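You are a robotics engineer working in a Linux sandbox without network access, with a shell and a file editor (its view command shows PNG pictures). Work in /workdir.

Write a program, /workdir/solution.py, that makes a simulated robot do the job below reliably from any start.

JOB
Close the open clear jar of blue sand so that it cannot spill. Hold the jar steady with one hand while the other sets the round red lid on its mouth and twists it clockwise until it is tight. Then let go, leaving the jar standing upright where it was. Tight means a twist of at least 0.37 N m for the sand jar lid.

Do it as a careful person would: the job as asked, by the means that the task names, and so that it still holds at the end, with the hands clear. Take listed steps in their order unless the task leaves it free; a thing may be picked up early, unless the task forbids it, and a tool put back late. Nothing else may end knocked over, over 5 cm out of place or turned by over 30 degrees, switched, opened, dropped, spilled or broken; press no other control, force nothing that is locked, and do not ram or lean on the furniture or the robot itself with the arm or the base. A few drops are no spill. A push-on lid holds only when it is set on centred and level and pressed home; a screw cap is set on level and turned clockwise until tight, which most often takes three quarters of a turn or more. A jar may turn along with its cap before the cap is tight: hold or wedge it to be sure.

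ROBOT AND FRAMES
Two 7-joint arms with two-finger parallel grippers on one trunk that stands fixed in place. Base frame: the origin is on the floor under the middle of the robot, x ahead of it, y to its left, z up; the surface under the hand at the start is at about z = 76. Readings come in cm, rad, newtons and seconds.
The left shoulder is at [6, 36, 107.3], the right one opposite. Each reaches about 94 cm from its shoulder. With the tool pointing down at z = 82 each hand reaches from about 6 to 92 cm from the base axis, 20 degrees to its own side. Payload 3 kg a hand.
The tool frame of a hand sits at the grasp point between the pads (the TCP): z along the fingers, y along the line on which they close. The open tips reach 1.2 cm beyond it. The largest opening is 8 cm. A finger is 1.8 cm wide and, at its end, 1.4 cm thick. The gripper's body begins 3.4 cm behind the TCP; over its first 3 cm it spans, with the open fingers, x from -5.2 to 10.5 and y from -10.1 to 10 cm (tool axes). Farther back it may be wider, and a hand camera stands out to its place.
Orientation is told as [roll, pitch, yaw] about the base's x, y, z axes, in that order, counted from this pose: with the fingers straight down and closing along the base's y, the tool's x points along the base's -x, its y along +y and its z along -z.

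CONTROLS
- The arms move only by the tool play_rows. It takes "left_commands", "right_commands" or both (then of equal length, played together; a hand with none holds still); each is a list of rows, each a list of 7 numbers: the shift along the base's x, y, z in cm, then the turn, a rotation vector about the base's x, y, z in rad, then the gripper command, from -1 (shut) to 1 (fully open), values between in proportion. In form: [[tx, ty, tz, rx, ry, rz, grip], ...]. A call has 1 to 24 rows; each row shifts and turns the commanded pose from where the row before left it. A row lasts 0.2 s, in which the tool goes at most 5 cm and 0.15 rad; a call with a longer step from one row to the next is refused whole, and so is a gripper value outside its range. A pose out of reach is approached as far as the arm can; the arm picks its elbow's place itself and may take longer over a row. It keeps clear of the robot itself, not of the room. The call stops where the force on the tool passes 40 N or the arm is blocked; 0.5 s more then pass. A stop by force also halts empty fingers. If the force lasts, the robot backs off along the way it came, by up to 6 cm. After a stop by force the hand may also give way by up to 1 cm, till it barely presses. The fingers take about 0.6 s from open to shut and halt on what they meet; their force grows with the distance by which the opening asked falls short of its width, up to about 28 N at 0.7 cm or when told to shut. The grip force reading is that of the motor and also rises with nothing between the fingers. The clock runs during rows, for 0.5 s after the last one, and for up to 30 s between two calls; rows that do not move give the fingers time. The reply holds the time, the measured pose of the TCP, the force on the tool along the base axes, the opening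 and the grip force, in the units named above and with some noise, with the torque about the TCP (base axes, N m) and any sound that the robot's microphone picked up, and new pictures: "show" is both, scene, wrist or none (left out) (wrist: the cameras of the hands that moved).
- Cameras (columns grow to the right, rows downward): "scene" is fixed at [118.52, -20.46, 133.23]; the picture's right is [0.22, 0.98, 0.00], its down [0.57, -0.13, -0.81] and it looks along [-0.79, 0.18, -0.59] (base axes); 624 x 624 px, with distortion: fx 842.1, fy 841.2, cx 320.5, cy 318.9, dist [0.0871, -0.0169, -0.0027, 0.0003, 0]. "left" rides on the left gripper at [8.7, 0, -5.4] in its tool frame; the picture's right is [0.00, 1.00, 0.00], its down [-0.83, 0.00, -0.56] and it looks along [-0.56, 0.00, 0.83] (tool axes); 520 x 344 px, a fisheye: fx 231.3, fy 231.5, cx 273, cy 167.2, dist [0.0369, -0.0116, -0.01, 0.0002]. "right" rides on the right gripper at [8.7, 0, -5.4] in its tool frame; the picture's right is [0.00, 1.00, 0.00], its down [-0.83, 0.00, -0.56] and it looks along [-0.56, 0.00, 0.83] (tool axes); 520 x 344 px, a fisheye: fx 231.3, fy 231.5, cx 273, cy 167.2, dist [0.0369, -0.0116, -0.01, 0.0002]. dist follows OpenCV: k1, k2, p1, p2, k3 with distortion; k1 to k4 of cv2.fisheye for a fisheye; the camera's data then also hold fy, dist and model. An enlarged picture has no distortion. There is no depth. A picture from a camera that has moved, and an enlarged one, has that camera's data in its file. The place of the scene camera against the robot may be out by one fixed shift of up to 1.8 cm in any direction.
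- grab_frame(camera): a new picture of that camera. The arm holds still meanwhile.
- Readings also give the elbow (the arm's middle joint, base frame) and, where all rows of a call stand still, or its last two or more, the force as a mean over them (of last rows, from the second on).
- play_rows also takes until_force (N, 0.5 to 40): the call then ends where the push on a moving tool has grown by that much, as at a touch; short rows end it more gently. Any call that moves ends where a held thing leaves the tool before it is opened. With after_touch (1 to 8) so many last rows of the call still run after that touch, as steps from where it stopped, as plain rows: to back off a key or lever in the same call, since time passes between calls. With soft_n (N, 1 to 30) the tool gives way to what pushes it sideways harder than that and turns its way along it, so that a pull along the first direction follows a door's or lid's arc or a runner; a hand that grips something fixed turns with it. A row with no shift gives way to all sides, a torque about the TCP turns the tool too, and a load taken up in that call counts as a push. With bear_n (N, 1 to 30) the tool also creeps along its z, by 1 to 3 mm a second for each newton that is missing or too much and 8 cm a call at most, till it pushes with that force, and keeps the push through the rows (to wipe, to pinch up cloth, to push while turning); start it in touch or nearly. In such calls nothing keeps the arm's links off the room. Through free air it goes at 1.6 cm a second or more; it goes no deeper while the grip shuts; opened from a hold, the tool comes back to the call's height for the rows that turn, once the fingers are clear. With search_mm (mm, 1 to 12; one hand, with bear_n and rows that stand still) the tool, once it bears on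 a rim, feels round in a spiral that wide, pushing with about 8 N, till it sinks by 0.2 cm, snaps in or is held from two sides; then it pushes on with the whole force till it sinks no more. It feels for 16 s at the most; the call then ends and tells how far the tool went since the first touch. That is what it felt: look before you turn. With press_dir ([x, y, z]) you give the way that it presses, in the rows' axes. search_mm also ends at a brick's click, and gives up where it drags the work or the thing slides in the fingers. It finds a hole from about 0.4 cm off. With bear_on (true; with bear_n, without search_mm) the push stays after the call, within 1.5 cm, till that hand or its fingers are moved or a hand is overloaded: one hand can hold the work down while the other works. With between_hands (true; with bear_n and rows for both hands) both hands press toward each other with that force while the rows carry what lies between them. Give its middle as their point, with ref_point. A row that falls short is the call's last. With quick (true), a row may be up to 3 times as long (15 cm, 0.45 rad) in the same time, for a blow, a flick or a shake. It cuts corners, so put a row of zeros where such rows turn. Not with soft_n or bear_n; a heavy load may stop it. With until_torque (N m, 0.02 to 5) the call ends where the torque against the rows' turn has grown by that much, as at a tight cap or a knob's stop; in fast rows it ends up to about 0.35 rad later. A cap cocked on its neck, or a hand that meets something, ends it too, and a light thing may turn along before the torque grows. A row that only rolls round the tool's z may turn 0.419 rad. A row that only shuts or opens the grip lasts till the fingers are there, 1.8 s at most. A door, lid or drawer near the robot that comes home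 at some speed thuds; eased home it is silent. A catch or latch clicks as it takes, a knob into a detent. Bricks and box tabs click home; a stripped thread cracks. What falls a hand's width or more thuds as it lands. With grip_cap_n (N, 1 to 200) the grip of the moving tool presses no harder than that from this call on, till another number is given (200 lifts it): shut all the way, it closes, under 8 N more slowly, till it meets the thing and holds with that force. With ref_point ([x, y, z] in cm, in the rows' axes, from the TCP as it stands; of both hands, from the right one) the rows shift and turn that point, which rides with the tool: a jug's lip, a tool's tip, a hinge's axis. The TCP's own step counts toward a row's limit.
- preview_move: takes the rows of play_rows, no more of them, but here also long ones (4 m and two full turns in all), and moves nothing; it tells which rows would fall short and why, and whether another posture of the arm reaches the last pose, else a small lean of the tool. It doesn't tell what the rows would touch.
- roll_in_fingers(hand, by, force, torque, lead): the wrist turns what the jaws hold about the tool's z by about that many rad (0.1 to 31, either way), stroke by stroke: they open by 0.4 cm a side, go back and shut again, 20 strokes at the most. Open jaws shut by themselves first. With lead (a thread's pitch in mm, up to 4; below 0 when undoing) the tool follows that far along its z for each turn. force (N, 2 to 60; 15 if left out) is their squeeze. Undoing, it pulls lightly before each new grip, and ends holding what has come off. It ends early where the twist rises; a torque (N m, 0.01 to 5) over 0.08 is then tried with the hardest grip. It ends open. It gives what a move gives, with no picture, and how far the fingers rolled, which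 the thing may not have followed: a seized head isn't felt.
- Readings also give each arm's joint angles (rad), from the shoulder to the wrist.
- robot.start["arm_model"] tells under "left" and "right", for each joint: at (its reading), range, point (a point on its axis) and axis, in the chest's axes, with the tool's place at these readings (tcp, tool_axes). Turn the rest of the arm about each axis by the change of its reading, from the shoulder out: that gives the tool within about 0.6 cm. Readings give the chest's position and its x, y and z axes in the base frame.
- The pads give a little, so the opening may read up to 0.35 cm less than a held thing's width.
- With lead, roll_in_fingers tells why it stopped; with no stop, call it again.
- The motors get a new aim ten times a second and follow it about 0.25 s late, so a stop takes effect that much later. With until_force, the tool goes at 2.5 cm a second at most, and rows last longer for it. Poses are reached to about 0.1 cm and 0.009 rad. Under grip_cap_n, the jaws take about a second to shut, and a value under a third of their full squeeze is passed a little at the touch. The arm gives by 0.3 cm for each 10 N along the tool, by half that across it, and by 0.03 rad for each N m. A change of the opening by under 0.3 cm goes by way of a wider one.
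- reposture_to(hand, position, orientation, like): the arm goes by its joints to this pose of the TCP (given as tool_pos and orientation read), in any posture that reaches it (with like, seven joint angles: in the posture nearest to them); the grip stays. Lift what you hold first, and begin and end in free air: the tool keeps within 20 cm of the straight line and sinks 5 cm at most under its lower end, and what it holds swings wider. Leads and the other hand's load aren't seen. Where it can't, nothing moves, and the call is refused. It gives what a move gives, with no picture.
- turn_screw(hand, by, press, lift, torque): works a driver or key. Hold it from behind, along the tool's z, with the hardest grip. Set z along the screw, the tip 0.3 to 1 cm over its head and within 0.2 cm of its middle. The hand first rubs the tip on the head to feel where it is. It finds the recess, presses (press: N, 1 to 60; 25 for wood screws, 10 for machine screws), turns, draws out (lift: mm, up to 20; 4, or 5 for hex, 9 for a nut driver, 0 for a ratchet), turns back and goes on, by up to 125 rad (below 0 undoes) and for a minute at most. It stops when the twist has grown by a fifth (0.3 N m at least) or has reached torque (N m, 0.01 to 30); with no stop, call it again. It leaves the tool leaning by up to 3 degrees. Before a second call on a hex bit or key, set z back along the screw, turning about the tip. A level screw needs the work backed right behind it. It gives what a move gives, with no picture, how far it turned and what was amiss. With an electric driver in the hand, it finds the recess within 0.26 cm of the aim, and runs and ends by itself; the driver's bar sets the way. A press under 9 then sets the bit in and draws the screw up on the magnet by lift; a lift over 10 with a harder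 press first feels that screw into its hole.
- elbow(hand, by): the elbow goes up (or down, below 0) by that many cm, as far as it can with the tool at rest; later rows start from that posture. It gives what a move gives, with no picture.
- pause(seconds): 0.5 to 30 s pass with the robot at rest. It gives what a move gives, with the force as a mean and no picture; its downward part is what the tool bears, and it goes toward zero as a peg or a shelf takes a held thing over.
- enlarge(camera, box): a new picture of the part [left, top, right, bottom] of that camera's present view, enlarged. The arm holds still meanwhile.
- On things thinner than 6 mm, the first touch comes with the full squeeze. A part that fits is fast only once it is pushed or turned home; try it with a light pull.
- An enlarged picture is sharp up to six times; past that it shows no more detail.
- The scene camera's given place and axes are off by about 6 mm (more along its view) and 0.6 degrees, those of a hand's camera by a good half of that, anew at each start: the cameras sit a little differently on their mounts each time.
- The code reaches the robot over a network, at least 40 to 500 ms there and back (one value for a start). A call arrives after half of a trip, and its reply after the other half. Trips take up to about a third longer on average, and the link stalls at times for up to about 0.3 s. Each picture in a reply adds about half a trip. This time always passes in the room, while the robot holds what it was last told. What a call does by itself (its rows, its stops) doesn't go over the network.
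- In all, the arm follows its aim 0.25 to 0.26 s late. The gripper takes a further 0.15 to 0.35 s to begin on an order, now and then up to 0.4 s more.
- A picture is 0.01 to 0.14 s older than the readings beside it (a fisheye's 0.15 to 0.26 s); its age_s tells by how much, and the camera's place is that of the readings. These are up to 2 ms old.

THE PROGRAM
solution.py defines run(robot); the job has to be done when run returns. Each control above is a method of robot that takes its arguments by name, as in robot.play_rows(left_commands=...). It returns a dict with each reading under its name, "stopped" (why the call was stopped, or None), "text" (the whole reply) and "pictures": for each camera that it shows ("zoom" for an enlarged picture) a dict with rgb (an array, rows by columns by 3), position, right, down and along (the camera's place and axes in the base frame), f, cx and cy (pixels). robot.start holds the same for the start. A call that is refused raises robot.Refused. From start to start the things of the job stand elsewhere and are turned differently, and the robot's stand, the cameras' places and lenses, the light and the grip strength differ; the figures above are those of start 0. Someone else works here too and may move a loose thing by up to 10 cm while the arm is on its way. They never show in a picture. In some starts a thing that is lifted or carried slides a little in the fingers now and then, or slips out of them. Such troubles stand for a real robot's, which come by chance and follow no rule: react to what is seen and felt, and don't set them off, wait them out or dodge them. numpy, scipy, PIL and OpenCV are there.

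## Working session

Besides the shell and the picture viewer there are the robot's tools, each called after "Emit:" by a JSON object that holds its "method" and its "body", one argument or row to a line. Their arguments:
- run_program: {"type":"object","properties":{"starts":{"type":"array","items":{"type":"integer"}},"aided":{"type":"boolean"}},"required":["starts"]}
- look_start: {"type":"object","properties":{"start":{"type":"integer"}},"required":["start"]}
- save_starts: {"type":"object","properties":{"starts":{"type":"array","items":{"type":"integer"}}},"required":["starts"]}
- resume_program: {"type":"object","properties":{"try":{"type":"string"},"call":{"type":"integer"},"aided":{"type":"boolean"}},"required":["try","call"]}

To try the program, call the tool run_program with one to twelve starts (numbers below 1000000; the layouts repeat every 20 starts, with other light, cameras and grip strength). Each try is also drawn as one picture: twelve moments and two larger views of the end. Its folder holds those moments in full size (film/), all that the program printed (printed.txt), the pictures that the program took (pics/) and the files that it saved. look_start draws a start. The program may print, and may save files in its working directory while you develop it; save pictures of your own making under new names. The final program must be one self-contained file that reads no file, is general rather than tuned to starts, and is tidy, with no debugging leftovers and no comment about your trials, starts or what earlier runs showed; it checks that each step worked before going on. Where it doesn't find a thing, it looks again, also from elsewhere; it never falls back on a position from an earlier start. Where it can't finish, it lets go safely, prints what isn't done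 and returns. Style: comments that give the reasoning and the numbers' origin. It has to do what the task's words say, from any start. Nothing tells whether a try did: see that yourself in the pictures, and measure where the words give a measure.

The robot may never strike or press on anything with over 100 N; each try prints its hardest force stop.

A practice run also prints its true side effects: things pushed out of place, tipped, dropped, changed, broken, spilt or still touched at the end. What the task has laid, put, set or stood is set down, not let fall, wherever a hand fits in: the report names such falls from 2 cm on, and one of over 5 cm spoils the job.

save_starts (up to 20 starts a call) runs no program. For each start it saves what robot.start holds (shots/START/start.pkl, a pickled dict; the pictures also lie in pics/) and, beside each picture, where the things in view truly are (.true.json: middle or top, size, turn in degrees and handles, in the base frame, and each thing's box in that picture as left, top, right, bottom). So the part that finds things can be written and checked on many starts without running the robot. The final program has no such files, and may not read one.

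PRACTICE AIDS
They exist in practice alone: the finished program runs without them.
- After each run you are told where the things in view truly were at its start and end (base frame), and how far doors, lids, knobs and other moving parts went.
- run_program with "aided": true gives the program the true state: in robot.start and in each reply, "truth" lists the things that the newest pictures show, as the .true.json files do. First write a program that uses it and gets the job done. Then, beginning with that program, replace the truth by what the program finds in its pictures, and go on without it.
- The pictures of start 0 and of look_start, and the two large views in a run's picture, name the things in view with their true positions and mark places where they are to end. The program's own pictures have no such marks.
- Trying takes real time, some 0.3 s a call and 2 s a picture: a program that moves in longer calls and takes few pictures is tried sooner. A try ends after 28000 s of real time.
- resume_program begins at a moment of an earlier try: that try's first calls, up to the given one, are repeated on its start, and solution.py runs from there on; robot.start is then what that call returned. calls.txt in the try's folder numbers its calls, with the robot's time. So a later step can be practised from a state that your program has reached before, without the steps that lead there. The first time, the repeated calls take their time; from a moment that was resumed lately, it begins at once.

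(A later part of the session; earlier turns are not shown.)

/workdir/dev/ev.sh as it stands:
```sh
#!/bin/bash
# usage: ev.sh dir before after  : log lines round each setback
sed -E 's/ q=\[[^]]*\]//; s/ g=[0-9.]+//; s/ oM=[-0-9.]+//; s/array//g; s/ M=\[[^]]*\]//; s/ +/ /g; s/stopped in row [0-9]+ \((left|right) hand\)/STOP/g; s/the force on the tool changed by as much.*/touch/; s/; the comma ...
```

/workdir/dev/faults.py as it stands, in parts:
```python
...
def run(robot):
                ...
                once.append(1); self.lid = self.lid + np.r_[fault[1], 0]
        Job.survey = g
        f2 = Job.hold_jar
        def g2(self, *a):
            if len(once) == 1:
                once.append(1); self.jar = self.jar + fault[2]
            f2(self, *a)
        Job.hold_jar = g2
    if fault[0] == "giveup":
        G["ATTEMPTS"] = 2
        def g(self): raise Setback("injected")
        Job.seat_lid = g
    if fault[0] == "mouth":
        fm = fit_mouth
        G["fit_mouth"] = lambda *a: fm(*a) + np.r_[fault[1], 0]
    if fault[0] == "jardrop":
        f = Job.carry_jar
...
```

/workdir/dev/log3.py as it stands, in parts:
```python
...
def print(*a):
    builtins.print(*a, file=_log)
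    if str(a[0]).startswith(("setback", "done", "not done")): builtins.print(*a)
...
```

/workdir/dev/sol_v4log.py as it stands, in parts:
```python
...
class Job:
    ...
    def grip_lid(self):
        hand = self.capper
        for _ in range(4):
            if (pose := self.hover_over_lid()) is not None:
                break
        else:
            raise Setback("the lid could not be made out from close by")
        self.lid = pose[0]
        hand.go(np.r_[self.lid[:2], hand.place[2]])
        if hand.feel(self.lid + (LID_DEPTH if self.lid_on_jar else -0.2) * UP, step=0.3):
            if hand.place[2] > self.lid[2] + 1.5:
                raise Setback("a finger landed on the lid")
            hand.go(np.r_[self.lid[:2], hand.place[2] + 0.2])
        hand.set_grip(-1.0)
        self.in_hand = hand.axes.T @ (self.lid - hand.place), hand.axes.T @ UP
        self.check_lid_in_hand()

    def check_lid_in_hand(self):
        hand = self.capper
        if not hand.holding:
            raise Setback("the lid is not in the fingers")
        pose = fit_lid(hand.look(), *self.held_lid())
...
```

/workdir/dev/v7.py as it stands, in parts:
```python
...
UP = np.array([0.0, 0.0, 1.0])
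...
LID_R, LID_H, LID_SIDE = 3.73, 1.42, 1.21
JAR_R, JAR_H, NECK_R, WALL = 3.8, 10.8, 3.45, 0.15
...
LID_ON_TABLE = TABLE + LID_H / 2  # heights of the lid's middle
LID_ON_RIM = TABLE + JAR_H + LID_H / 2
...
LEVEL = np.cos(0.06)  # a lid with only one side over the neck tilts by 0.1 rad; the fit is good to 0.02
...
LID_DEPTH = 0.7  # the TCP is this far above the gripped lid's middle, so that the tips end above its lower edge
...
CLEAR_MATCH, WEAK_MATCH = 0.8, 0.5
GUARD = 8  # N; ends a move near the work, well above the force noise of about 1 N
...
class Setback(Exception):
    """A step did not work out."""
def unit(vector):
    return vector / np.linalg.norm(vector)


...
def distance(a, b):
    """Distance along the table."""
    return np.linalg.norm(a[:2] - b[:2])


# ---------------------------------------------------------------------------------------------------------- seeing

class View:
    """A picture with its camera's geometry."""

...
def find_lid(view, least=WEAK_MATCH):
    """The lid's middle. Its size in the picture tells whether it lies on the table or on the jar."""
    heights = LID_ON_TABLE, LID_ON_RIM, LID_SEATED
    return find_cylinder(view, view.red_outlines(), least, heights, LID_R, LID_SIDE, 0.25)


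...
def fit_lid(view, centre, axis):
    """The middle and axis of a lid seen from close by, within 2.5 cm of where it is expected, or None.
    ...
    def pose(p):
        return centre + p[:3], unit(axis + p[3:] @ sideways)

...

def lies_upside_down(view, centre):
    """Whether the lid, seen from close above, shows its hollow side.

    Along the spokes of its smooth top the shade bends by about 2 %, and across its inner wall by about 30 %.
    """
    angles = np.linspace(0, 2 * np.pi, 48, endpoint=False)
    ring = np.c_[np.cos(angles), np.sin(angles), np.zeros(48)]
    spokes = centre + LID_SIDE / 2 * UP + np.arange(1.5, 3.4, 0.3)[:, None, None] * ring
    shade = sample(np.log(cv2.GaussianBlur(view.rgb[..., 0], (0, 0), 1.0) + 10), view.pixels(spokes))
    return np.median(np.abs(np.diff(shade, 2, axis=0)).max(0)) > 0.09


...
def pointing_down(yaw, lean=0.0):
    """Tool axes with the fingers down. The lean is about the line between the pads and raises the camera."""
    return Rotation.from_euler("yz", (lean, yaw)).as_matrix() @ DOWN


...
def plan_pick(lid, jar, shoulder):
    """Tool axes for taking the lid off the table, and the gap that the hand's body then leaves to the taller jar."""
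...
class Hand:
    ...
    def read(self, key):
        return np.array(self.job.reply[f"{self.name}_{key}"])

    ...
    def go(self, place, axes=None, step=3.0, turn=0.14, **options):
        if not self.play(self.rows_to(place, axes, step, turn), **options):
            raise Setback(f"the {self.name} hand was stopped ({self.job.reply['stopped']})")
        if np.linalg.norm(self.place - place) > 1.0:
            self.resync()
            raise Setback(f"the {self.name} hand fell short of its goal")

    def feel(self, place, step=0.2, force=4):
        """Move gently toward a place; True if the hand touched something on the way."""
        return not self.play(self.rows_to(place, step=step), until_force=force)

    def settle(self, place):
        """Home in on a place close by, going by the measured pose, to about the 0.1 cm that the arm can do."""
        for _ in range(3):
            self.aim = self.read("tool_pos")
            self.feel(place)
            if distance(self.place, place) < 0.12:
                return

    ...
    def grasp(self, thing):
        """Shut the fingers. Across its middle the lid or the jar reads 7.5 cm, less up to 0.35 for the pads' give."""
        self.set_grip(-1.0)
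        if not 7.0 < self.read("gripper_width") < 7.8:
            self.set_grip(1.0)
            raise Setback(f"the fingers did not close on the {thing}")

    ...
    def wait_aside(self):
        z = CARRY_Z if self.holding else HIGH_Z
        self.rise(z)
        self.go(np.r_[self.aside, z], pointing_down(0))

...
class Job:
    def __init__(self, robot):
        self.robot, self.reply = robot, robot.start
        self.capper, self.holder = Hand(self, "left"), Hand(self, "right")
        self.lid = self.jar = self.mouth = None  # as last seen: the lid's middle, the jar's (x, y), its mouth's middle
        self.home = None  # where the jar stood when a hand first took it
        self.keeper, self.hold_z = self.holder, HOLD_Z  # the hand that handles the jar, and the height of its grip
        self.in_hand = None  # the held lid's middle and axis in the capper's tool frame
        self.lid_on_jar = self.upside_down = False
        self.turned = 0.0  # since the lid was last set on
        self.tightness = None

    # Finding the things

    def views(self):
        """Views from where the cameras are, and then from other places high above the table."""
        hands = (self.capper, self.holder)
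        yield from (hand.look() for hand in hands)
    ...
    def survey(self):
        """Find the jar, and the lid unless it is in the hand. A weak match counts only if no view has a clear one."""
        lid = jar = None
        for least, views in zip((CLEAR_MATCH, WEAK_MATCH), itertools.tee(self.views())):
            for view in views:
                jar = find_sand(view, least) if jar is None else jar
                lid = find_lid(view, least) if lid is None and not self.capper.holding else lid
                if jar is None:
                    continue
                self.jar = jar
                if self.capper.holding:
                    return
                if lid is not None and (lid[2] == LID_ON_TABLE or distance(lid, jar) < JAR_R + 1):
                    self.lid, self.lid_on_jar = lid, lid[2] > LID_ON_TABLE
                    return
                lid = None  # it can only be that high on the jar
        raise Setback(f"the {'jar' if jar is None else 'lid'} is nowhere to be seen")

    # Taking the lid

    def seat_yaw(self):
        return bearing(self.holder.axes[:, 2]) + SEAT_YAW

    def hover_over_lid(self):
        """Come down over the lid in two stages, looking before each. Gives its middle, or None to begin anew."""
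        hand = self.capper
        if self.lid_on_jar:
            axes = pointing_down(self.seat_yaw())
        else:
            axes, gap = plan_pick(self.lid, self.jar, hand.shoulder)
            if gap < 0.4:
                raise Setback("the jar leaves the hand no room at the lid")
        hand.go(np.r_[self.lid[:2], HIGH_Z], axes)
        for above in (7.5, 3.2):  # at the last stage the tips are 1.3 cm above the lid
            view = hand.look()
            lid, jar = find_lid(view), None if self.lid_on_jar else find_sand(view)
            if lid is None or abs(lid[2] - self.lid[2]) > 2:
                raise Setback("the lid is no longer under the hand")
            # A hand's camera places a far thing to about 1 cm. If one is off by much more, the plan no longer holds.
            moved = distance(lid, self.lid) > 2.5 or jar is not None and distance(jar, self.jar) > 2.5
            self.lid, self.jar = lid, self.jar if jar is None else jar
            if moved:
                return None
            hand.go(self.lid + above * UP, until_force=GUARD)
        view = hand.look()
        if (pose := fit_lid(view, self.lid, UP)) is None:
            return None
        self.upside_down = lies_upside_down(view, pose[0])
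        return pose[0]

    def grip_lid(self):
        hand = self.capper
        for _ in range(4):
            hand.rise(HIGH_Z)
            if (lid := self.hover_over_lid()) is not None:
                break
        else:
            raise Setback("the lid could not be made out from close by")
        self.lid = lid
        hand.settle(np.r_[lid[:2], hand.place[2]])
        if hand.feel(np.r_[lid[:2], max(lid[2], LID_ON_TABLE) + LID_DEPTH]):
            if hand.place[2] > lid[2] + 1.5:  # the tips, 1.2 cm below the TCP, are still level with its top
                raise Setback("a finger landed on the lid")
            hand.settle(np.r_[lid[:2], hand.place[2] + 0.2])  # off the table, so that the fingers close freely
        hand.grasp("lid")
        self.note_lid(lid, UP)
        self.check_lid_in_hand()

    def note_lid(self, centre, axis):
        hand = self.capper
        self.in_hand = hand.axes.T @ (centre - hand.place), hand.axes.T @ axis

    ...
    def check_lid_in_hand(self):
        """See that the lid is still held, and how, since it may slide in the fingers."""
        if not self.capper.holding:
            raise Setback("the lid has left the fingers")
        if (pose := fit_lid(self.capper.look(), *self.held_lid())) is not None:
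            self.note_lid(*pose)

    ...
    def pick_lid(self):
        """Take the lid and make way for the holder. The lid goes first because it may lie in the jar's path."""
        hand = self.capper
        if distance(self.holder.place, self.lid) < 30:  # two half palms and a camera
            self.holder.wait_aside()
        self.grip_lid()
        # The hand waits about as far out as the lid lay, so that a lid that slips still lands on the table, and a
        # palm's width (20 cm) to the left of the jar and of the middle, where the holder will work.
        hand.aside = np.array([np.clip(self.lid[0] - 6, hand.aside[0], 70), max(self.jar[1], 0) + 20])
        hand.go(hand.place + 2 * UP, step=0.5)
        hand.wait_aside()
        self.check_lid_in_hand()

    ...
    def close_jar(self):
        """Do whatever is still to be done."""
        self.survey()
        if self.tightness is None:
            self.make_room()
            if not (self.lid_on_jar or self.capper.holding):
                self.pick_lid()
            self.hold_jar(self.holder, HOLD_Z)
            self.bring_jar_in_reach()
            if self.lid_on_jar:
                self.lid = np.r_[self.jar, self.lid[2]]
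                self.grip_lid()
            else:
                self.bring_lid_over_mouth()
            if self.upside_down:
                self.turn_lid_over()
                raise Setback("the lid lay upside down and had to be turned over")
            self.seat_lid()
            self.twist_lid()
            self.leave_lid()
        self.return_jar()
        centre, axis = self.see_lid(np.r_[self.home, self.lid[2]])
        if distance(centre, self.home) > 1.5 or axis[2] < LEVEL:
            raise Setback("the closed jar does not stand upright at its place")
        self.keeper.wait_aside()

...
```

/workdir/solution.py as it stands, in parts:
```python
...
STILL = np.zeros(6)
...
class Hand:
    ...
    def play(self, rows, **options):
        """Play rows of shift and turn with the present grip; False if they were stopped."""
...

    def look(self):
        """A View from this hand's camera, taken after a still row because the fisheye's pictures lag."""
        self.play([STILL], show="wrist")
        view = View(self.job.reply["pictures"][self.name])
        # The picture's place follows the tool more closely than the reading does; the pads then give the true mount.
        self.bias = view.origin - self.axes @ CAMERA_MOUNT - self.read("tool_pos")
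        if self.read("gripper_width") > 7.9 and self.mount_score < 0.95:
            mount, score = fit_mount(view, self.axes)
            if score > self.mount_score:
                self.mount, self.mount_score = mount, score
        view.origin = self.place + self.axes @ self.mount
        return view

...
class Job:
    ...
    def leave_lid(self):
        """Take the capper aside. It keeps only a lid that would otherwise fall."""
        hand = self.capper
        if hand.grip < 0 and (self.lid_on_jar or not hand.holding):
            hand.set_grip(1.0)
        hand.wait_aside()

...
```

```bash
cd /workdir && cp dev/v7.py dev/v8.py && python3 - <<'EOF'
p='dev/v8.py'
s=open(p).read()
def rep(a,b):
    global s
    assert s.count(a)==1,(a,s.count(a))
    s=s.replace(a,b)
a=s.index('        lid = jar = None\n        for least, views in zip')
b=s.index('    # Taking the lid')
s=s[:a]+'''        passes = list(itertools.tee(self.views(), 4))  # each view is taken only once, when it is first needed

        def search(thing, find):
            for least in (CLEAR_MATCH, WEAK_MATCH):
                for view in passes.pop():
                    if (place := find(view, least)) is not None:
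                        return place
            raise Setback(f"the {thing} is nowhere to be seen")

        def find_lid_for_sure(view, least):
            """From afar its size is a poor guide to its height, so the line of sight to the mouth has to agree."""
            if (lid := find_lid(view, least)) is None:
                return None
            sight = lid - view.origin
            over_mouth = distance(lid + sight * (LID_ON_RIM - lid[2]) / sight[2], self.jar) < JAR_R + 1
            return lid if over_mouth == (lid[2] > LID_ON_TABLE) else None

        self.jar = search("jar", find_sand)
        if not self.capper.holding:
            self.lid = search("lid", find_lid_for_sure)
            self.lid_on_jar = self.lid[2] > LID_ON_TABLE

'''+s[b:]
rep('''        self.turned = 0.0  # since the lid was last set on
        self.tightness = None
''','''        self.turned = 0.0  # since the lid was last set on
        self.tightness = None

    @property
    def threaded(self):
        """Whether the thread may have the lid, which then must not be lifted unless the jar is held."""
        return self.lid_on_jar and self.turned > 0
''')
rep('''        """Come down over the lid in two stages, looking before each. Gives its middle, or None to begin anew."""
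        hand = self.capper
        if self.lid_on_jar:
            axes = pointing_down(self.seat_yaw())
        else:
            axes, gap = plan_pick(self.lid, self.jar, hand.shoulder)
            if gap < 0.4:
''','''        """Come down over the lid in two stages, looking before each. Gives its pose, or None to begin anew."""
        hand = self.capper
        if self.holder.holding:
            axes = pointing_down(self.seat_yaw())
        else:
            axes, gap = plan_pick(self.lid, self.jar, hand.shoulder)
            if gap < 0.4 and not self.lid_on_jar:
''')
rep('''            if lid is None or abs(lid[2] - self.lid[2]) > 2:
                raise Setback("the lid is no longer under the hand")
            # A hand's camera places a far thing to about 1 cm. If one is off by much more, the plan no longer holds.
            moved = distance(lid, self.lid) > 2.5 or jar is not None and distance(jar, self.jar) > 2.5
            self.lid, self.jar = lid, self.jar if jar is None else jar
''','''            if lid is None or self.threaded and lid[2] == LID_ON_TABLE:
                raise Setback("the lid is no longer under the hand")
            # A hand's camera places a far thing to about 1 cm. If one is off by much more, the plan no longer holds.
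            moved = np.linalg.norm(lid - self.lid) > 2.5 or jar is not None and distance(jar, self.jar) > 2.5
            self.lid, self.lid_on_jar, self.jar = lid, lid[2] > LID_ON_TABLE, self.jar if jar is None else jar
''')
rep('''        if (pose := fit_lid(view, self.lid, UP)) is None:
            return None
        self.upside_down = lies_upside_down(view, pose[0])
        return pose[0]
''','''        if (pose := fit_lid(view, self.lid, UP)) is not None:
            self.upside_down = lies_upside_down(view, *pose)
        return pose
''')
a=s.index('            if (lid := self.hover_over_lid()) is not None:')
b=s.index('        self.check_lid_in_hand()\n\n    def note_lid')
s=s[:a]+'''            if (pose := self.hover_over_lid()) is not None:
                break
        else:
            raise Setback("the lid could not be made out from close by")
        lid, axis = pose
        self.lid = lid = np.r_[lid[:2], max(lid[2], LID_ON_TABLE)]
        if axis[2] > LEVEL or self.threaded:
            axis = UP
        else:  # it lies askew on something and would spring out of upright fingers, so the hand leans with it
            hand.go(lid + 3.2 * axis, tilt_to(axis) @ hand.axes, turn=0.07, until_force=GUARD)
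        hand.settle(lid + 3.2 * axis)
        if hand.feel(lid + LID_DEPTH * axis):
            if (hand.place - lid) @ axis > 1.5:  # the tips, 1.2 cm beyond the TCP, are still level with its top
                raise Setback("a finger landed on the lid")
            hand.settle(lid + ((hand.place - lid) @ axis + 0.2) * axis)  # so that the fingers close freely
        hand.grasp("lid")
        self.note_lid(lid, axis)
'''+s[b:]
rep('''        hand.go(hand.place + 2 * UP, step=0.5)
        hand.wait_aside()
''','''        self.lid_on_jar, self.turned = False, 0.0
        hand.go(hand.place + 2 * UP, step=0.5)
        hand.wait_aside()
''')
rep('''        """Take the lid and make way for the holder. The lid goes first because it may lie in the jar's path."""''',
    '''        """Take the loose lid and make way for the holder. It goes first because it may lie in the jar's path."""''')
rep('''            if not (self.lid_on_jar or self.capper.holding):
                self.pick_lid()
''','''            if not (self.threaded or self.capper.holding):
                self.pick_lid()
''')
rep('''            if self.lid_on_jar:
                self.lid = np.r_[self.jar, self.lid[2]]''','''            if self.threaded:
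                self.lid = np.r_[self.jar, self.lid[2]]''')
rep('''def lies_upside_down(view, centre):''','''def lies_upside_down(view, centre, axis):''')
rep('''    spokes = centre + LID_SIDE / 2 * UP + np.arange(1.5, 3.4, 0.3)[:, None, None] * ring
''','''    spokes = centre + (LID_SIDE / 2 * UP + np.arange(1.5, 3.4, 0.3)[:, None, None] * ring) @ tilt_to(axis).T
''')
rep('''    return np.linalg.norm(a[:2] - b[:2])
''','''    return np.linalg.norm(a[:2] - b[:2])


def tilt_to(axis):
    """The least rotation that takes the vertical to an axis."""
    return Rotation.from_rotvec(np.cross(UP, axis) / np.sinc(np.arccos(min(axis[2], 1)) / np.pi)).as_matrix()
''')
open(p,'w').write(s)

p='dev/faults.py'
s=open(p).read()
rep('''    if fault[0] == "giveup":''','''    if fault[0] == "seated":
        f = Job.twist_lid
        def g(self):
            if not once:
                once.append(1); raise Setback("injected after seating")
            f(self)
        Job.twist_lid = g
    if fault[0] == "midtwist":
        f = Job.regrip_lid
        def g(self, *a):
            once.append(1)
            if len(once) == fault[1]: raise Setback("injected in the twist")
            f(self, *a)
        Job.regrip_lid = g
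    if fault[0] == "giveup":''')
open(p,'w').write(s)
EOF
awk 'length>120' dev/v8.py
cat > dev/f1.py <<'EOF'
FAULTS = {6: ("drop", 1.0, 90.5), 7: ("drop", 0.3, 90.5), 17: ("drop", 2.0, 90.5), 5: ("seated",), 3: ("midtwist", 3), 4: ("drop", 1.5, 89.5), 15: ("drop", 0.6, 89)}
EOF
cat dev/v8.py dev/log3.py dev/f1.py dev/faults.py > solution.py; python3 -c "
import sys; sys.path.insert(0,'dev')
from v8 import *
a=unit(np.array([.3,-.2,.9])); print(tilt_to(a)@UP, a, tilt_to(UP))"
```

```text
[ 0.30942637 -0.20628425  0.92827912] [ 0.30942637 -0.20628425  0.92827912] [[1. 0. 0.]
 [0. 1. 0.]
 [0. 0. 1.]]
```

Emit:
{"method": "run_program", "body": {
  "starts": [66,67,77,65,63,64,75],
  "aided": true
}}

```text
start 66: the program ran to its end; ended at 313 s after 160 calls; force stops 0; side effects: none; picture: runs/024_start66/film.png
truly, at the start (base frame, cm): sand jar lid middle [65.0, 5.0, 76.7], turned -90.0 degrees; jar of blue sand middle [75.7, -7.1, 81.4], turned 33.0 degrees; green mat middle [74.8, 28.6, 76.1], its own corners [[82.3, 13.5, 76.1], [81.4, 43.5, 76.1], [80.8, 43.8, 76.3], [81.8, 13.8, 76.3]], 52% lying open; top stock drawer middle [64.0, -32.0, 61.4], slid to 0.0 (shut 0.0, open 47.5)
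truly, at the end (base frame, cm): sand jar lid middle [75.8, -7.3, 86.4], turned 70.0 degrees; jar of blue sand middle [75.8, -7.3, 81.4], turned 34.0 degrees; green mat middle [74.8, 28.6, 76.1], its own corners [[82.3, 13.5, 76.1], [81.4, 43.5, 76.1], [80.8, 43.8, 76.3], [81.8, 13.8, 76.3]], 52% lying open; small usb plug middle [59.6, 57.7, 76.3], turned -30.0 degrees
truly, parts that move: top stock drawer slides from 0 (shut) to 475 (open) mm: 0 at the start, 0 to 0 on the way, 0 at the end
fault ('drop', 1.0, 90.5)
setback: the lid has left the fingers
done: the lid is tight at 0.61 N m and the jar stands where it was

start 67: the program ran to its end; ended at 348 s after 199 calls; force stops 0; side effects: none; picture: runs/024_start67/film.png
truly, at the start (base frame, cm): sand jar lid middle [65.0, 0.0, 76.7], turned -90.0 degrees; jar of blue sand middle [72.8, -22.2, 81.4], turned -42.0 degrees; green mat middle [74.8, 23.6, 76.1], its own corners [[82.3, 8.5, 76.1], [81.4, 38.5, 76.1], [80.8, 38.8, 76.3], [81.8, 8.8, 76.3]], 52% lying open; top clear bag middle [106.1, 5.8, 83.7], its own corners [[100.7, -0.6, 83.0], [110.0, -1.5, 83.1], [111.4, 11.8, 84.2], [102.0, 12.6, 83.8]], 100% lying open
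truly, at the end (base frame, cm): sand jar lid middle [73.0, -22.5, 86.4], turned 66.0 degrees; jar of blue sand middle [73.0, -22.5, 81.4], turned -35.0 degrees; green mat middle [74.8, 23.6, 76.1], its own corners [[82.3, 8.5, 76.1], [81.4, 38.5, 76.1], [80.8, 38.8, 76.3], [81.8, 8.8, 76.3]], 52% lying open; small usb plug middle [59.6, 52.7, 76.3], turned -30.0 degrees; usb lead middle [70.3, 58.3, 76.2]
fault ('drop', 0.3, 90.5)
setback: the lid has left the fingers
setback: the left hand was stopped (stopped in row 8 (left hand): the held thing left the tool; the commanded pose is now the measured one)
done: the lid is tight at 0.58 N m and the jar stands where it was

start 77: the program ran to its end; ended at 342 s after 207 calls; force stops 0; side effects: none; picture: runs/024_start77/film.png
truly, at the start (base frame, cm): sand jar lid middle [75.0, 10.0, 76.7], turned -90.0 degrees; jar of blue sand middle [83.6, -2.5, 81.4], turned 120.0 degrees; top stock drawer middle [74.0, -27.0, 61.4], slid to 0.0 (shut 0.0, open 47.5)
truly, at the end (base frame, cm): sand jar lid middle [83.4, -2.6, 86.5], turned 158.0 degrees; jar of blue sand middle [83.4, -2.6, 81.4], turned 117.0 degrees; green mat middle [84.8, 33.6, 76.1], its own corners [[92.3, 18.5, 76.1], [91.4, 48.5, 76.1], [90.8, 48.8, 76.3], [91.8, 18.8, 76.3]], 52% lying open; top stock drawer middle [74.0, -27.0, 61.4], slid to 0.0 (shut 0.0, open 47.5)
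truly, parts that move: top stock drawer slides from 0 (shut) to 475 (open) mm: 0 at the start, 0 to 0 on the way, 0 at the end
fault ('drop', 2.0, 90.5)
setback: the lid has left the fingers
setback: the lid lay upside down and had to be turned over
done: the lid is tight at 0.57 N m and the jar stands where it was

start 65: the program ran to its end; ended at 455 s after 263 calls; force stops 1, the hardest at 40 N; side effects: sand jar was pushed out of place; picture: runs/024_start65/film.png
truly, at the start (base frame, cm): sand jar lid middle [70.0, 5.0, 76.7], turned -90.0 degrees; jar of blue sand middle [61.0, -10.0, 81.4], turned -90.0 degrees; green mat middle [79.8, 28.6, 76.1], its own corners [[87.3, 13.5, 76.1], [86.4, 43.5, 76.1], [85.8, 43.8, 76.3], [86.8, 13.8, 76.3]], 52% lying open
truly, at the end (base frame, cm): sand jar lid middle [64.0, 20.1, 89.8], turned -75.0 degrees; jar of blue sand middle [63.9, 20.2, 84.4], turned -90.0 degrees; green mat middle [79.8, 28.6, 76.1], its own corners [[87.3, 13.5, 76.1], [86.4, 43.5, 76.1], [85.8, 43.8, 76.3], [86.8, 13.8, 76.3]], 52% lying open; top stock drawer middle [69.0, -32.0, 61.4], slid to 0.0 (shut 0.0, open 47.5); small usb plug middle [64.6, 57.7, 76.3], turned -30.0 degrees
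truly, parts that move: top stock drawer slides from 0 (shut) to 475 (open) mm: 0 at the start, 0 to 0 on the way, 0 at the end
fault ('seated',)
setback: the left hand was stopped (stopped in row 6 (left hand): the held thing left the tool; the commanded pose is now the measured one)
setback: the left hand was stopped (stopped in row 3 (left hand): the held thing left the tool; the commanded pose is now the measured one)
setback: injected after seating
setback: the jar is no longer before the hand
setback: the jar is no longer before the hand
setback: the jar is no longer before the hand
setback: the jar is no longer before the hand
setback: the jar is no longer before the hand
setback: the jar is no longer before the hand
setback: the right hand was stopped (stopped in row 16 (right hand): the force on the tool passed its limit at 40 N (the readings are from after the stop) (hand on the other arm); the commanded pose is now the measured one)
setback: the jar is no longer before the hand
setback: the jar is no longer before the hand
setback: the left hand was stopped (stopped in row 2 (left hand): the force on the tool changed by as much as was asked; the commanded pose now lies on the row's line, as far along as the tool got)
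not done: the lid is not screwed tight on the jar

start 63: the program ran to its end; ended at 281 s after 150 calls; force stops 0; side effects: none; picture: runs/024_start63/film.png
truly, at the start (base frame, cm): sand jar lid middle [65.0, 5.0, 76.7], turned -90.0 degrees; jar of blue sand middle [68.5, -13.0, 81.4], turned -180.0 degrees; green mat middle [74.8, 28.6, 76.1], its own corners [[82.3, 13.5, 76.1], [81.4, 43.5, 76.1], [80.8, 43.8, 76.3], [81.8, 13.8, 76.3]], 52% lying open
truly, at the end (base frame, cm): sand jar lid middle [68.3, -12.8, 86.4], turned 32.0 degrees; jar of blue sand middle [68.3, -12.8, 81.4], turned -180.0 degrees; green mat middle [74.8, 28.6, 76.1], its own corners [[82.3, 13.5, 76.1], [81.4, 43.5, 76.1], [80.8, 43.8, 76.3], [81.8, 13.8, 76.3]], 52% lying open; small usb plug middle [59.6, 57.7, 76.3], turned -30.0 degrees
fault ('midtwist', 3)
setback: injected in the twist
done: the lid is tight at 0.60 N m and the jar stands where it was

start 64: the program ran to its end; ended at 261 s after 154 calls; force stops 0; side effects: none; picture: runs/024_start64/film.png
truly, at the start (base frame, cm): sand jar lid middle [70.0, 5.0, 76.7], turned -90.0 degrees; jar of blue sand middle [74.1, -23.0, 81.4], turned 10.0 degrees
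truly, at the end (base frame, cm): sand jar lid middle [74.1, -22.9, 86.4], turned 27.0 degrees; jar of blue sand middle [74.1, -22.9, 81.4], turned 12.0 degrees; green mat middle [79.8, 28.6, 76.1], its own corners [[87.3, 13.5, 76.1], [86.4, 43.5, 76.1], [85.8, 43.8, 76.3], [86.8, 13.8, 76.3]], 52% lying open; top stock drawer middle [69.0, -32.0, 61.4], slid to 0.0 (shut 0.0, open 47.5); small usb plug middle [64.6, 57.7, 76.3], turned -30.0 degrees
truly, parts that move: top stock drawer slides from 0 (shut) to 475 (open) mm: 0 at the start, 0 to 0 on the way, 0 at the end
fault ('drop', 1.5, 89.5)
setback: the lid has left the fingers
done: the lid is tight at 0.62 N m and the jar stands where it was

start 75: the program ran to its end; ended at 368 s after 213 calls; force stops 0; side effects: none; picture: runs/024_start75/film.png
truly, at the start (base frame, cm): sand jar lid middle [65.0, 10.0, 76.7], turned -90.0 degrees; jar of blue sand middle [56.7, -5.0, 81.4], turned -90.0 degrees; green mat middle [74.8, 33.6, 76.1], its own corners [[82.3, 18.5, 76.1], [81.4, 48.5, 76.1], [80.8, 48.8, 76.3], [81.8, 18.8, 76.3]], 52% lying open
truly, at the end (base frame, cm): sand jar lid middle [56.7, -5.0, 86.4], turned 146.0 degrees; jar of blue sand middle [56.7, -5.0, 81.4], turned -90.0 degrees; green mat middle [74.8, 33.6, 76.1], its own corners [[82.3, 18.5, 76.1], [81.4, 48.5, 76.1], [80.8, 48.8, 76.3], [81.8, 18.8, 76.3]], 52% lying open
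fault ('drop', 0.6, 89)
setback: the lid has left the fingers
setback: the lid lay upside down and had to be turned over
done: the lid is tight at 0.58 N m and the jar stands where it was
```

```bash
cd /workdir; bash dev/ev.sh runs/024_start65 0 48 | sed -n '/injected after/,$p' | sed -n 14,48p | cut -c1-165; echo ------; bash dev/ev.sh runs/024_start75 3 20 | grep -v "^ \. " | head -14 | cut -c1-165
```

```text
 . t=137.9 l p=[63.99 19.93 96.08] F=[-0.05 0. -0.28] w=8.01 
LID t=138 None L[61.1, -10.0, 86.7]y-76t0 J[61.1, -10.0, 81.4]y-90t0
 . t=138.9 r p=[ 52.15 -28.2 95.91] F=[-0.02 0.15 -0.01] w=7.99 
LID t=139 (([ 60.36, -10.63, 87.51]), ([-0.74, -0.63, 0.81])) L[61.1, -10.0, 86.7]y-76t0 J[61.1, -10.0, 81.4]y-90t0
== make_room t=139
== pick_lid t=139
 . t=139.8 r p=[ 52.06 -28.16 95.91] F=[ 0.5 -0.2 0. ] w=7.99 
== grip_lid t=140
== hover_over_lid t=140
 . t=142.6 l p=[ 60.3 -10.58 96.19] F=[ 0.3 -0.8 0.2] w=8.01 
 . t=143.4 l p=[ 60.27 -10.61 96.15] F=[ 0.38 0.3 -0.08] w=8.01 
LID t=143 (([ 61.09, -10.05, 86.76]), ([-0.01, -0.05, 0.06])) L[61.1, -10.0, 86.7]y-76t0 J[61.1, -10.0, 81.4]y-90t0
 . t=145.0 l p=[ 60.96 -10.16 94.46] F=[0.7 1.2 0.1] w=8.01 
 . t=145.8 l p=[ 60.94 -10.17 94.45] F=[-0.18 0. 0.01] w=8.01 
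LID t=146 (([ 61.07, -10.04, 86.76]), ([-0.03, -0.04, 0.06])) L[61.1, -10.0, 86.7]y-76t0 J[61.1, -10.0, 81.4]y-90t0
 . t=148.2 l p=[ 60.98 -10.06 90.09] F=[-0.6 -0.6 -0.3] w=8.01 
 . t=149.0 l p=[ 60.98 -10.06 90.1 ] F=[-0.15 0.2 -0.05] w=8.01 
FIT t=149 [ 61.23 -10.04 86.62] err [ 0.13 -0.04 -0.08] inhand [-0.15 0.01 3.46] tilt [-1.08 -0.04] w 8.01 L[61.1, -10.0, 86.7]y-76t0 J[61.1, -10.0, 81.4]y-90t0
 . t=150.2 l p=[ 61.21 -10.18 89.83] F=[ 0.2 0.2 -0.2] w=8.01 
 . t=151.0 l p=[ 61.16 -10.02 89.84] F=[-0.1 -0.1 -0.3] w=8.01 
 . t=154.2 l p=[ 61.07 -10.09 87.37] F=[-0.1 -0.3 -0.4] w=8.01 
 . t=155.9 l p=[ 61.08 -10.06 87.35] F=[ 0.08 0.27 -0.02] w=7.28 
 . t=156.7 l p=[ 61.08 -10.06 87.35] F=[0.05 0.15 0.07] w=7.28 
FIT t=157 [ 61.17 -10.03 86.75] err [0.07 0.07 0.05] inhand [ 0.01 -0. 0.57] tilt [-0.39 0.01] w 7.28 L[61.1, -10.1, 86.7]y-76t0 J[61.1, -10.1, 81.4]y-90t0
 . t=158.5 l p=[61.05 -9.96 89.29] F=[-0.3 -0.2 -1.6] w=7.28 
 . t=159.3 l p=[60.87 -9.86 90.45] F=[ 0.4 -1.4 -3. ] w=7.28 
 . t=162.9 l p=[64.16 19.8 90.59] F=[-0.1 -0.4 -0.7] w=7.28 
 . t=164.5 l p=[64.12 19.94 90.64] F=[ 0.02 -0.12 -1.8 ] w=7.28 
FIT t=164 [64.2 19.94 90.05] err [0.1 0.04 0.05] inhand [ 0.01 -0.01 0.58] tilt [-0.16 0.19] w 7.28 L[64.1, 19.9, 90.0]y-74t0 J[64.1, 19.9, 84.7]y-89t0
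== hold_jar t=164
== approach_jar t=164
 . t=168.8 r p=[ 54.06 -21.02 95.91] F=[ 0.3 0.3 -0.3] w=7.99 
 . t=169.6 r p=[ 54.06 -21.03 95.9 ] F=[-0.18 -0.15 -0.2 ] w=7.99 
JAR t=170 [65.3 25.01] [1.2 5.11] L[64.1, 19.9, 90.0]y-74t0 J[64.1, 19.9, 84.6]y-89t0
== approach_jar t=170
------
== bring_lid_over_mouth t=58
setback: the lid has left the fingers
== clear_hands t=58
== leave_lid t=58
== leave_jar t=64
== close_jar t=74
== survey t=74
LID t=75 (([53.83, 8.66, 76.71]), ([ 0.13, -0.14, 0.01])) L[53.7, 8.8, 76.7]y57t180 J[56.7, -5.0, 81.4]y-90t0
== make_room t=75
== pick_lid t=75
== grip_lid t=75
== hover_over_lid t=75
--
setback: the lid lay upside down and had to be turned over
```

```bash
cd /workdir && for s in 66 67 77 64; do echo "-- $s"; sed 's/array//g' runs/024_start$s/log.txt | grep "^FIT" | grep -E "L\[[0-9.]+, -?[0-9.]+, 8[67]\.[0-9]\]y-?[0-9]+t([89]|[12][0-9]) " | cut -c1-175 | head -3; done
```

```text
-- 66
FIT t=120 [68.6  -2.6  86.97] err [ 0.1  -0.   -0.13] inhand [-0.24  0.19  2.94] tilt [-8.18 17.27] w 8.02 L[68.5, -2.6, 87.1]y-55t19 J[69.0, -3.8, 81.4]y39t0
FIT t=131 [68.56 -2.65 87.13] err [ 0.06 -0.05  0.03] inhand [ 0.01 -0.01  0.57] tilt [-8.25 17.85] w 7.31 L[68.5, -2.6, 87.1]y-55t19 J[69.0, -3.8, 81.4]y39t0
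-- 67
FIT t=101 [65.71 -7.69 86.98] err [ 0.01 -0.09 -0.12] inhand [-0.06 -0.37  3.03] tilt [-2.02 14.43] w 7.99 L[65.7, -7.6, 87.1]y-60t15 J[65.8, -8.3, 81.4]y-22t0
FIT t=110 [65.69 -7.71 87.15] err [-0.01 -0.01  0.05] inhand [ 0.08 -0.01  0.48] tilt [-1.51 15.11] w 7.4 L[65.7, -7.7, 87.1]y-60t15 J[65.8, -8.3, 81.4]y-22t0
-- 77
FIT t=191 [70.59 -1.36 87.02] err [ 0.09 -0.06 -0.08] inhand [ 0.01 -0.05  2.96] tilt [-1.49 -8.5 ] w 8.0 L[70.5, -1.3, 87.1]y35t9 J[70.5, -1.0, 81.4]y124t0
FIT t=198 [70.59 -1.37 87.13] err [ 0.09 -0.07  0.03] inhand [0.1  0.03 0.5 ] tilt [-1.11 -8.29] w 7.39 L[70.5, -1.3, 87.1]y35t9 J[70.5, -1.0, 81.4]y124t0
-- 64
```

```bash
cd /workdir && python3 - <<'EOF'
import re,glob,numpy as np
v=[]
for f in glob.glob('runs/02[034]*/log.txt'):
    L=open(f).read().split('\n')
    for a,b in zip(L,L[1:]):
        if b.startswith(('LID','FIT')) and a.startswith('  . ') and ' l p=' in a:
            m=re.search(r'p=\[([^]]*)\] F=\[([^]]*)\].* w=([\d.]+)',a); p=np.array(m[1].split(),float); F=np.array(m[2].split(),float)
            if p[2]>89.5 and '024_start65' not in f: v.append((F[2],float(m[3])))
v=np.array(v)
for n,s in(('empty',v[:,1]>7.8),('lid',v[:,1]<7.8)): print(n,s.sum(),v[s,0].mean().round(2),v[s,0].std().round(2),v[s,0].min(),v[s,0].max())
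EOF
grep -A400 "injected after" runs/024_start65/log.txt | grep " l p=" | grep "w=7.2" | grep -oE "F=\[[^]]*\]" | sed -n 6,14p | tr '\n' ' '
python3 - <<'EOF'
p='/workdir/dev/v8.py'
s=open(p).read()
def rep(a,b):
    global s
    assert s.count(a)==1,(a,s.count(a))
    s=s.replace(a,b)
rep('''
    @property
    def threaded(self):
        """Whether the thread may have the lid, which then must not be lifted unless the jar is held."""
        return self.lid_on_jar and self.turned > 0
''','')
rep("if lid is None or self.threaded and lid[2] == LID_ON_TABLE:","if lid is None or self.holder.holding and lid[2] == LID_ON_TABLE:")
rep("if axis[2] > LEVEL or self.threaded:\n            axis = UP","if axis[2] > LEVEL or self.holder.holding:  # beside the holder there is no room to lean\n            axis = UP")
rep('''        self.lid_on_jar, self.turned = False, 0.0
        hand.go(hand.place + 2 * UP, step=0.5)
        hand.wait_aside()
        self.check_lid_in_hand()
''','''        gripped = hand.place
        hand.go(gripped + 1.5 * UP, step=0.4)
        # A lid that has fallen right into its seat is already caught by the thread, and stays there. That shows in
        # the load: 0.1 N for the lid alone, 1.8 N with the jar.
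        if self.lid_on_jar and hand.weigh() > 0.9:
            hand.feel(gripped - 0.2 * UP)
            self.leave_lid()
            return
        self.lid_on_jar, self.turned = False, 0.0
        hand.wait_aside()
        self.check_lid_in_hand()
''')
rep('''    def look(self):''','''    def weigh(self):
        """The load in N, as a mean over a second."""
        self.play([STILL] * 5)
        return -self.read("mean force")[2]

    def look(self):''')
rep('''            if not (self.threaded or self.capper.holding):
                self.pick_lid()
''','''            if not (self.capper.holding or self.lid_on_jar and self.turned > 0):
                self.pick_lid()
''')
rep('''            if self.threaded:
                self.lid = np.r_[self.jar, self.lid[2]]''','''            if self.lid_on_jar:
                self.lid = np.r_[self.jar, self.lid[2]]''')
open(p,'w').write(s)
EOF
cd /workdir; awk 'length>120' dev/v8.py; grep -n "threaded" dev/v8.py; sed -n '/def pick_lid/,/def put_lid_down/p' dev/v8.py
cat > dev/f1.py <<'EOF'
FAULTS = {5: ("seated",), 8: ("seated",), 6: ("drop", 1.0, 90.5), 4: ("drop", 0.0, 88.6), 3: ("drop", 0.4, 88.6), 2: ("drop", 0.15, 89)}
EOF
cat dev/v8.py dev/log3.py dev/f1.py dev/faults.py > solution.py
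```

```text
empty 200 0.04 0.39 -1.8 1.5
lid 117 -0.08 0.19 -0.65 0.57
F=[ 0.02 -0.12 -1.8 ] F=[ 0.3  0.4 -1.6] F=[-0.17  0.   -1.95] F=[ 0.8  0.4 -1.5] F=[-0.38 -0.18 -1.92] F=[-0.5 -1.  -0.9] F=[-0.6  0.7 -1.2] F=[-0.11 -0.22 -1.7 ] F=[-0.2  0.1 -1.1]     def pick_lid(self):
        """Take the loose lid and make way for the holder. It goes first because it may lie in the jar's path."""
        hand = self.capper
        if distance(self.holder.place, self.lid) < 30:  # two half palms and a camera
            self.holder.wait_aside()
        self.grip_lid()
        # The hand waits about as far out as the lid lay, so that a lid that slips still lands on the table, and a
        # palm's width (20 cm) to the left of the jar and of the middle, where the holder will work.
        hand.aside = np.array([np.clip(self.lid[0] - 6, hand.aside[0], 70), max(self.jar[1], 0) + 20])
        gripped = hand.place
        hand.go(gripped + 1.5 * UP, step=0.4)
        # A lid that has fallen right into its seat is already caught by the thread, and stays there. That shows in
        # the load: 0.1 N for the lid alone, 1.8 N with the jar.
        if self.lid_on_jar and hand.weigh() > 0.9:
            hand.feel(gripped - 0.2 * UP)
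            self.leave_lid()
            return
        self.lid_on_jar, self.turned = False, 0.0
        hand.wait_aside()
        self.check_lid_in_hand()

    def put_lid_down(self):
```

Emit:
{"method": "run_program", "body": {
  "starts": [65,48,66,64,63,2],
  "aided": true
}}

```text
start 65: the program ran to its end; ended at 252 s after 155 calls; force stops 0; side effects: none; picture: runs/025_start65/film.png
truly, at the start (base frame, cm): sand jar lid middle [70.0, 5.0, 76.7], turned -90.0 degrees; jar of blue sand middle [61.0, -10.0, 81.4], turned -90.0 degrees; green mat middle [79.8, 28.6, 76.1], its own corners [[87.3, 13.5, 76.1], [86.4, 43.5, 76.1], [85.8, 43.8, 76.3], [86.8, 13.8, 76.3]], 52% lying open
truly, at the end (base frame, cm): sand jar lid middle [61.1, -10.0, 86.5], turned 31.0 degrees; jar of blue sand middle [61.1, -10.0, 81.4], turned -90.0 degrees; green mat middle [79.8, 28.6, 76.1], its own corners [[87.3, 13.5, 76.1], [86.4, 43.5, 76.1], [85.8, 43.8, 76.3], [86.8, 13.8, 76.3]], 52% lying open; top stock drawer middle [69.0, -32.0, 61.4], slid to 0.0 (shut 0.0, open 47.5); small usb plug middle [64.6, 57.7, 76.3], turned -30.0 degrees
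truly, parts that move: top stock drawer slides from 0 (shut) to 475 (open) mm: 0 at the start, 0 to 0 on the way, 0 at the end
fault ('seated',)
setback: injected after seating
done: the lid is tight at 0.56 N m and the jar stands where it was

start 48: the program ran to its end; ended at 339 s after 180 calls; force stops 0; side effects: none; picture: runs/025_start48/film.png
truly, at the start (base frame, cm): sand jar lid middle [70.0, 5.0, 76.7], turned -90.0 degrees; jar of blue sand middle [82.3, 2.8, 81.4], turned -13.0 degrees; top stock drawer middle [69.0, -32.0, 61.4], slid to 0.0 (shut 0.0, open 47.5)
truly, at the end (base frame, cm): sand jar lid middle [82.4, 2.9, 86.5], turned 40.0 degrees; jar of blue sand middle [82.4, 2.9, 81.4], turned -14.0 degrees; green mat middle [79.8, 28.6, 76.1], its own corners [[87.3, 13.5, 76.1], [86.4, 43.5, 76.1], [85.8, 43.8, 76.3], [86.8, 13.8, 76.3]], 52% lying open; top stock drawer middle [69.0, -32.0, 61.4], slid to 0.0 (shut 0.0, open 47.5); small usb plug middle [64.6, 57.7, 76.3], turned -30.0 degrees
truly, parts that move: top stock drawer slides from 0 (shut) to 475 (open) mm: 0 at the start, 0 to 0 on the way, 0 at the end
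fault ('seated',)
setback: a finger landed on the lid
setback: injected after seating
done: the lid is tight at 0.62 N m and the jar stands where it was

start 66: the program ran to its end; ended at 321 s after 164 calls; force stops 0; side effects: none; picture: runs/025_start66/film.png
truly, at the start (base frame, cm): sand jar lid middle [65.0, 5.0, 76.7], turned -90.0 degrees; jar of blue sand middle [75.7, -7.1, 81.4], turned 33.0 degrees; green mat middle [74.8, 28.6, 76.1], its own corners [[82.3, 13.5, 76.1], [81.4, 43.5, 76.1], [80.8, 43.8, 76.3], [81.8, 13.8, 76.3]], 52% lying open; top stock drawer middle [64.0, -32.0, 61.4], slid to 0.0 (shut 0.0, open 47.5)
truly, at the end (base frame, cm): sand jar lid middle [75.9, -6.6, 86.4], turned 67.0 degrees; jar of blue sand middle [75.9, -6.6, 81.4], turned 33.0 degrees; green mat middle [74.8, 28.6, 76.1], its own corners [[82.3, 13.5, 76.1], [81.4, 43.5, 76.1], [80.8, 43.8, 76.3], [81.8, 13.8, 76.3]], 52% lying open; small usb plug middle [59.6, 57.7, 76.3], turned -30.0 degrees
truly, parts that move: top stock drawer slides from 0 (shut) to 475 (open) mm: 0 at the start, 0 to 0 on the way, 0 at the end
fault ('drop', 1.0, 90.5)
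setback: the lid has left the fingers
done: the lid is tight at 0.57 N m and the jar stands where it was

start 64: the program ran to its end; ended at 268 s after 159 calls; force stops 0; side effects: none; picture: runs/025_start64/film.png
truly, at the start (base frame, cm): sand jar lid middle [70.0, 5.0, 76.7], turned -90.0 degrees; jar of blue sand middle [74.1, -23.0, 81.4], turned 10.0 degrees
truly, at the end (base frame, cm): sand jar lid middle [74.2, -23.0, 86.5], turned 25.0 degrees; jar of blue sand middle [74.2, -23.0, 81.4], turned 11.0 degrees; green mat middle [79.8, 28.6, 76.1], its own corners [[87.3, 13.5, 76.1], [86.4, 43.5, 76.1], [85.8, 43.8, 76.3], [86.8, 13.8, 76.3]], 52% lying open; top stock drawer middle [69.0, -32.0, 61.4], slid to 0.0 (shut 0.0, open 47.5); small usb plug middle [64.6, 57.7, 76.3], turned -30.0 degrees
truly, parts that move: top stock drawer slides from 0 (shut) to 475 (open) mm: 0 at the start, 0 to 0 on the way, 0 at the end
fault ('drop', 0.0, 88.6)
setback: the lid has left the fingers
done: the lid is tight at 0.56 N m and the jar stands where it was

start 63: the program ran to its end; ended at 418 s after 212 calls; force stops 0; side effects: none; picture: runs/025_start63/film.png
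truly, at the start (base frame, cm): sand jar lid middle [65.0, 5.0, 76.7], turned -90.0 degrees; jar of blue sand middle [68.5, -13.0, 81.4], turned -180.0 degrees; green mat middle [74.8, 28.6, 76.1], its own corners [[82.3, 13.5, 76.1], [81.4, 43.5, 76.1], [80.8, 43.8, 76.3], [81.8, 13.8, 76.3]], 52% lying open
truly, at the end (base frame, cm): sand jar lid middle [68.1, -13.1, 86.5], turned 25.0 degrees; jar of blue sand middle [68.1, -13.1, 81.4], turned 178.0 degrees; green mat middle [74.8, 28.6, 76.1], its own corners [[82.3, 13.5, 76.1], [81.4, 43.5, 76.1], [80.8, 43.8, 76.3], [81.8, 13.8, 76.3]], 52% lying open; small usb plug middle [59.6, 57.7, 76.3], turned -30.0 degrees
fault ('drop', 0.4, 88.6)
setback: the lid has left the fingers
setback: the lid lay upside down and had to be turned over
done: the lid is tight at 0.56 N m and the jar stands where it was

start 2: the program ran to its end; ended at 286 s after 161 calls; force stops 0; side effects: none; picture: runs/025_start2/film.png
truly, at the start (base frame, cm): sand jar lid middle [70.0, 0.0, 76.7], turned -90.0 degrees; jar of blue sand middle [77.1, -14.9, 81.4], turned 65.0 degrees; green mat middle [79.8, 23.6, 76.1], its own corners [[87.3, 8.5, 76.1], [86.4, 38.5, 76.1], [85.8, 38.8, 76.3], [86.8, 8.8, 76.3]], 52% lying open; top stock drawer middle [69.0, -37.0, 61.4], slid to 0.0 (shut 0.0, open 47.5)
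truly, at the end (base frame, cm): sand jar lid middle [76.8, -14.8, 86.5], turned 45.0 degrees; jar of blue sand middle [76.8, -14.8, 81.4], turned 69.0 degrees; green mat middle [79.8, 23.6, 76.1], its own corners [[87.3, 8.5, 76.1], [86.4, 38.5, 76.1], [85.8, 38.8, 76.3], [86.8, 8.8, 76.3]], 52% lying open; small usb plug middle [64.6, 52.7, 76.3], turned -30.0 degrees; top stock drawer middle [69.0, -37.0, 61.4], slid to 0.0 (shut 0.0, open 47.5); usb lead middle [75.3, 58.3, 76.2]
truly, parts that move: top stock drawer slides from 0 (shut) to 475 (open) mm: 0 at the start, 0 to 0 on the way, 0 at the end
fault ('drop', 0.15, 89)
setback: the lid has left the fingers
done: the lid is tight at 0.57 N m and the jar stands where it was
```

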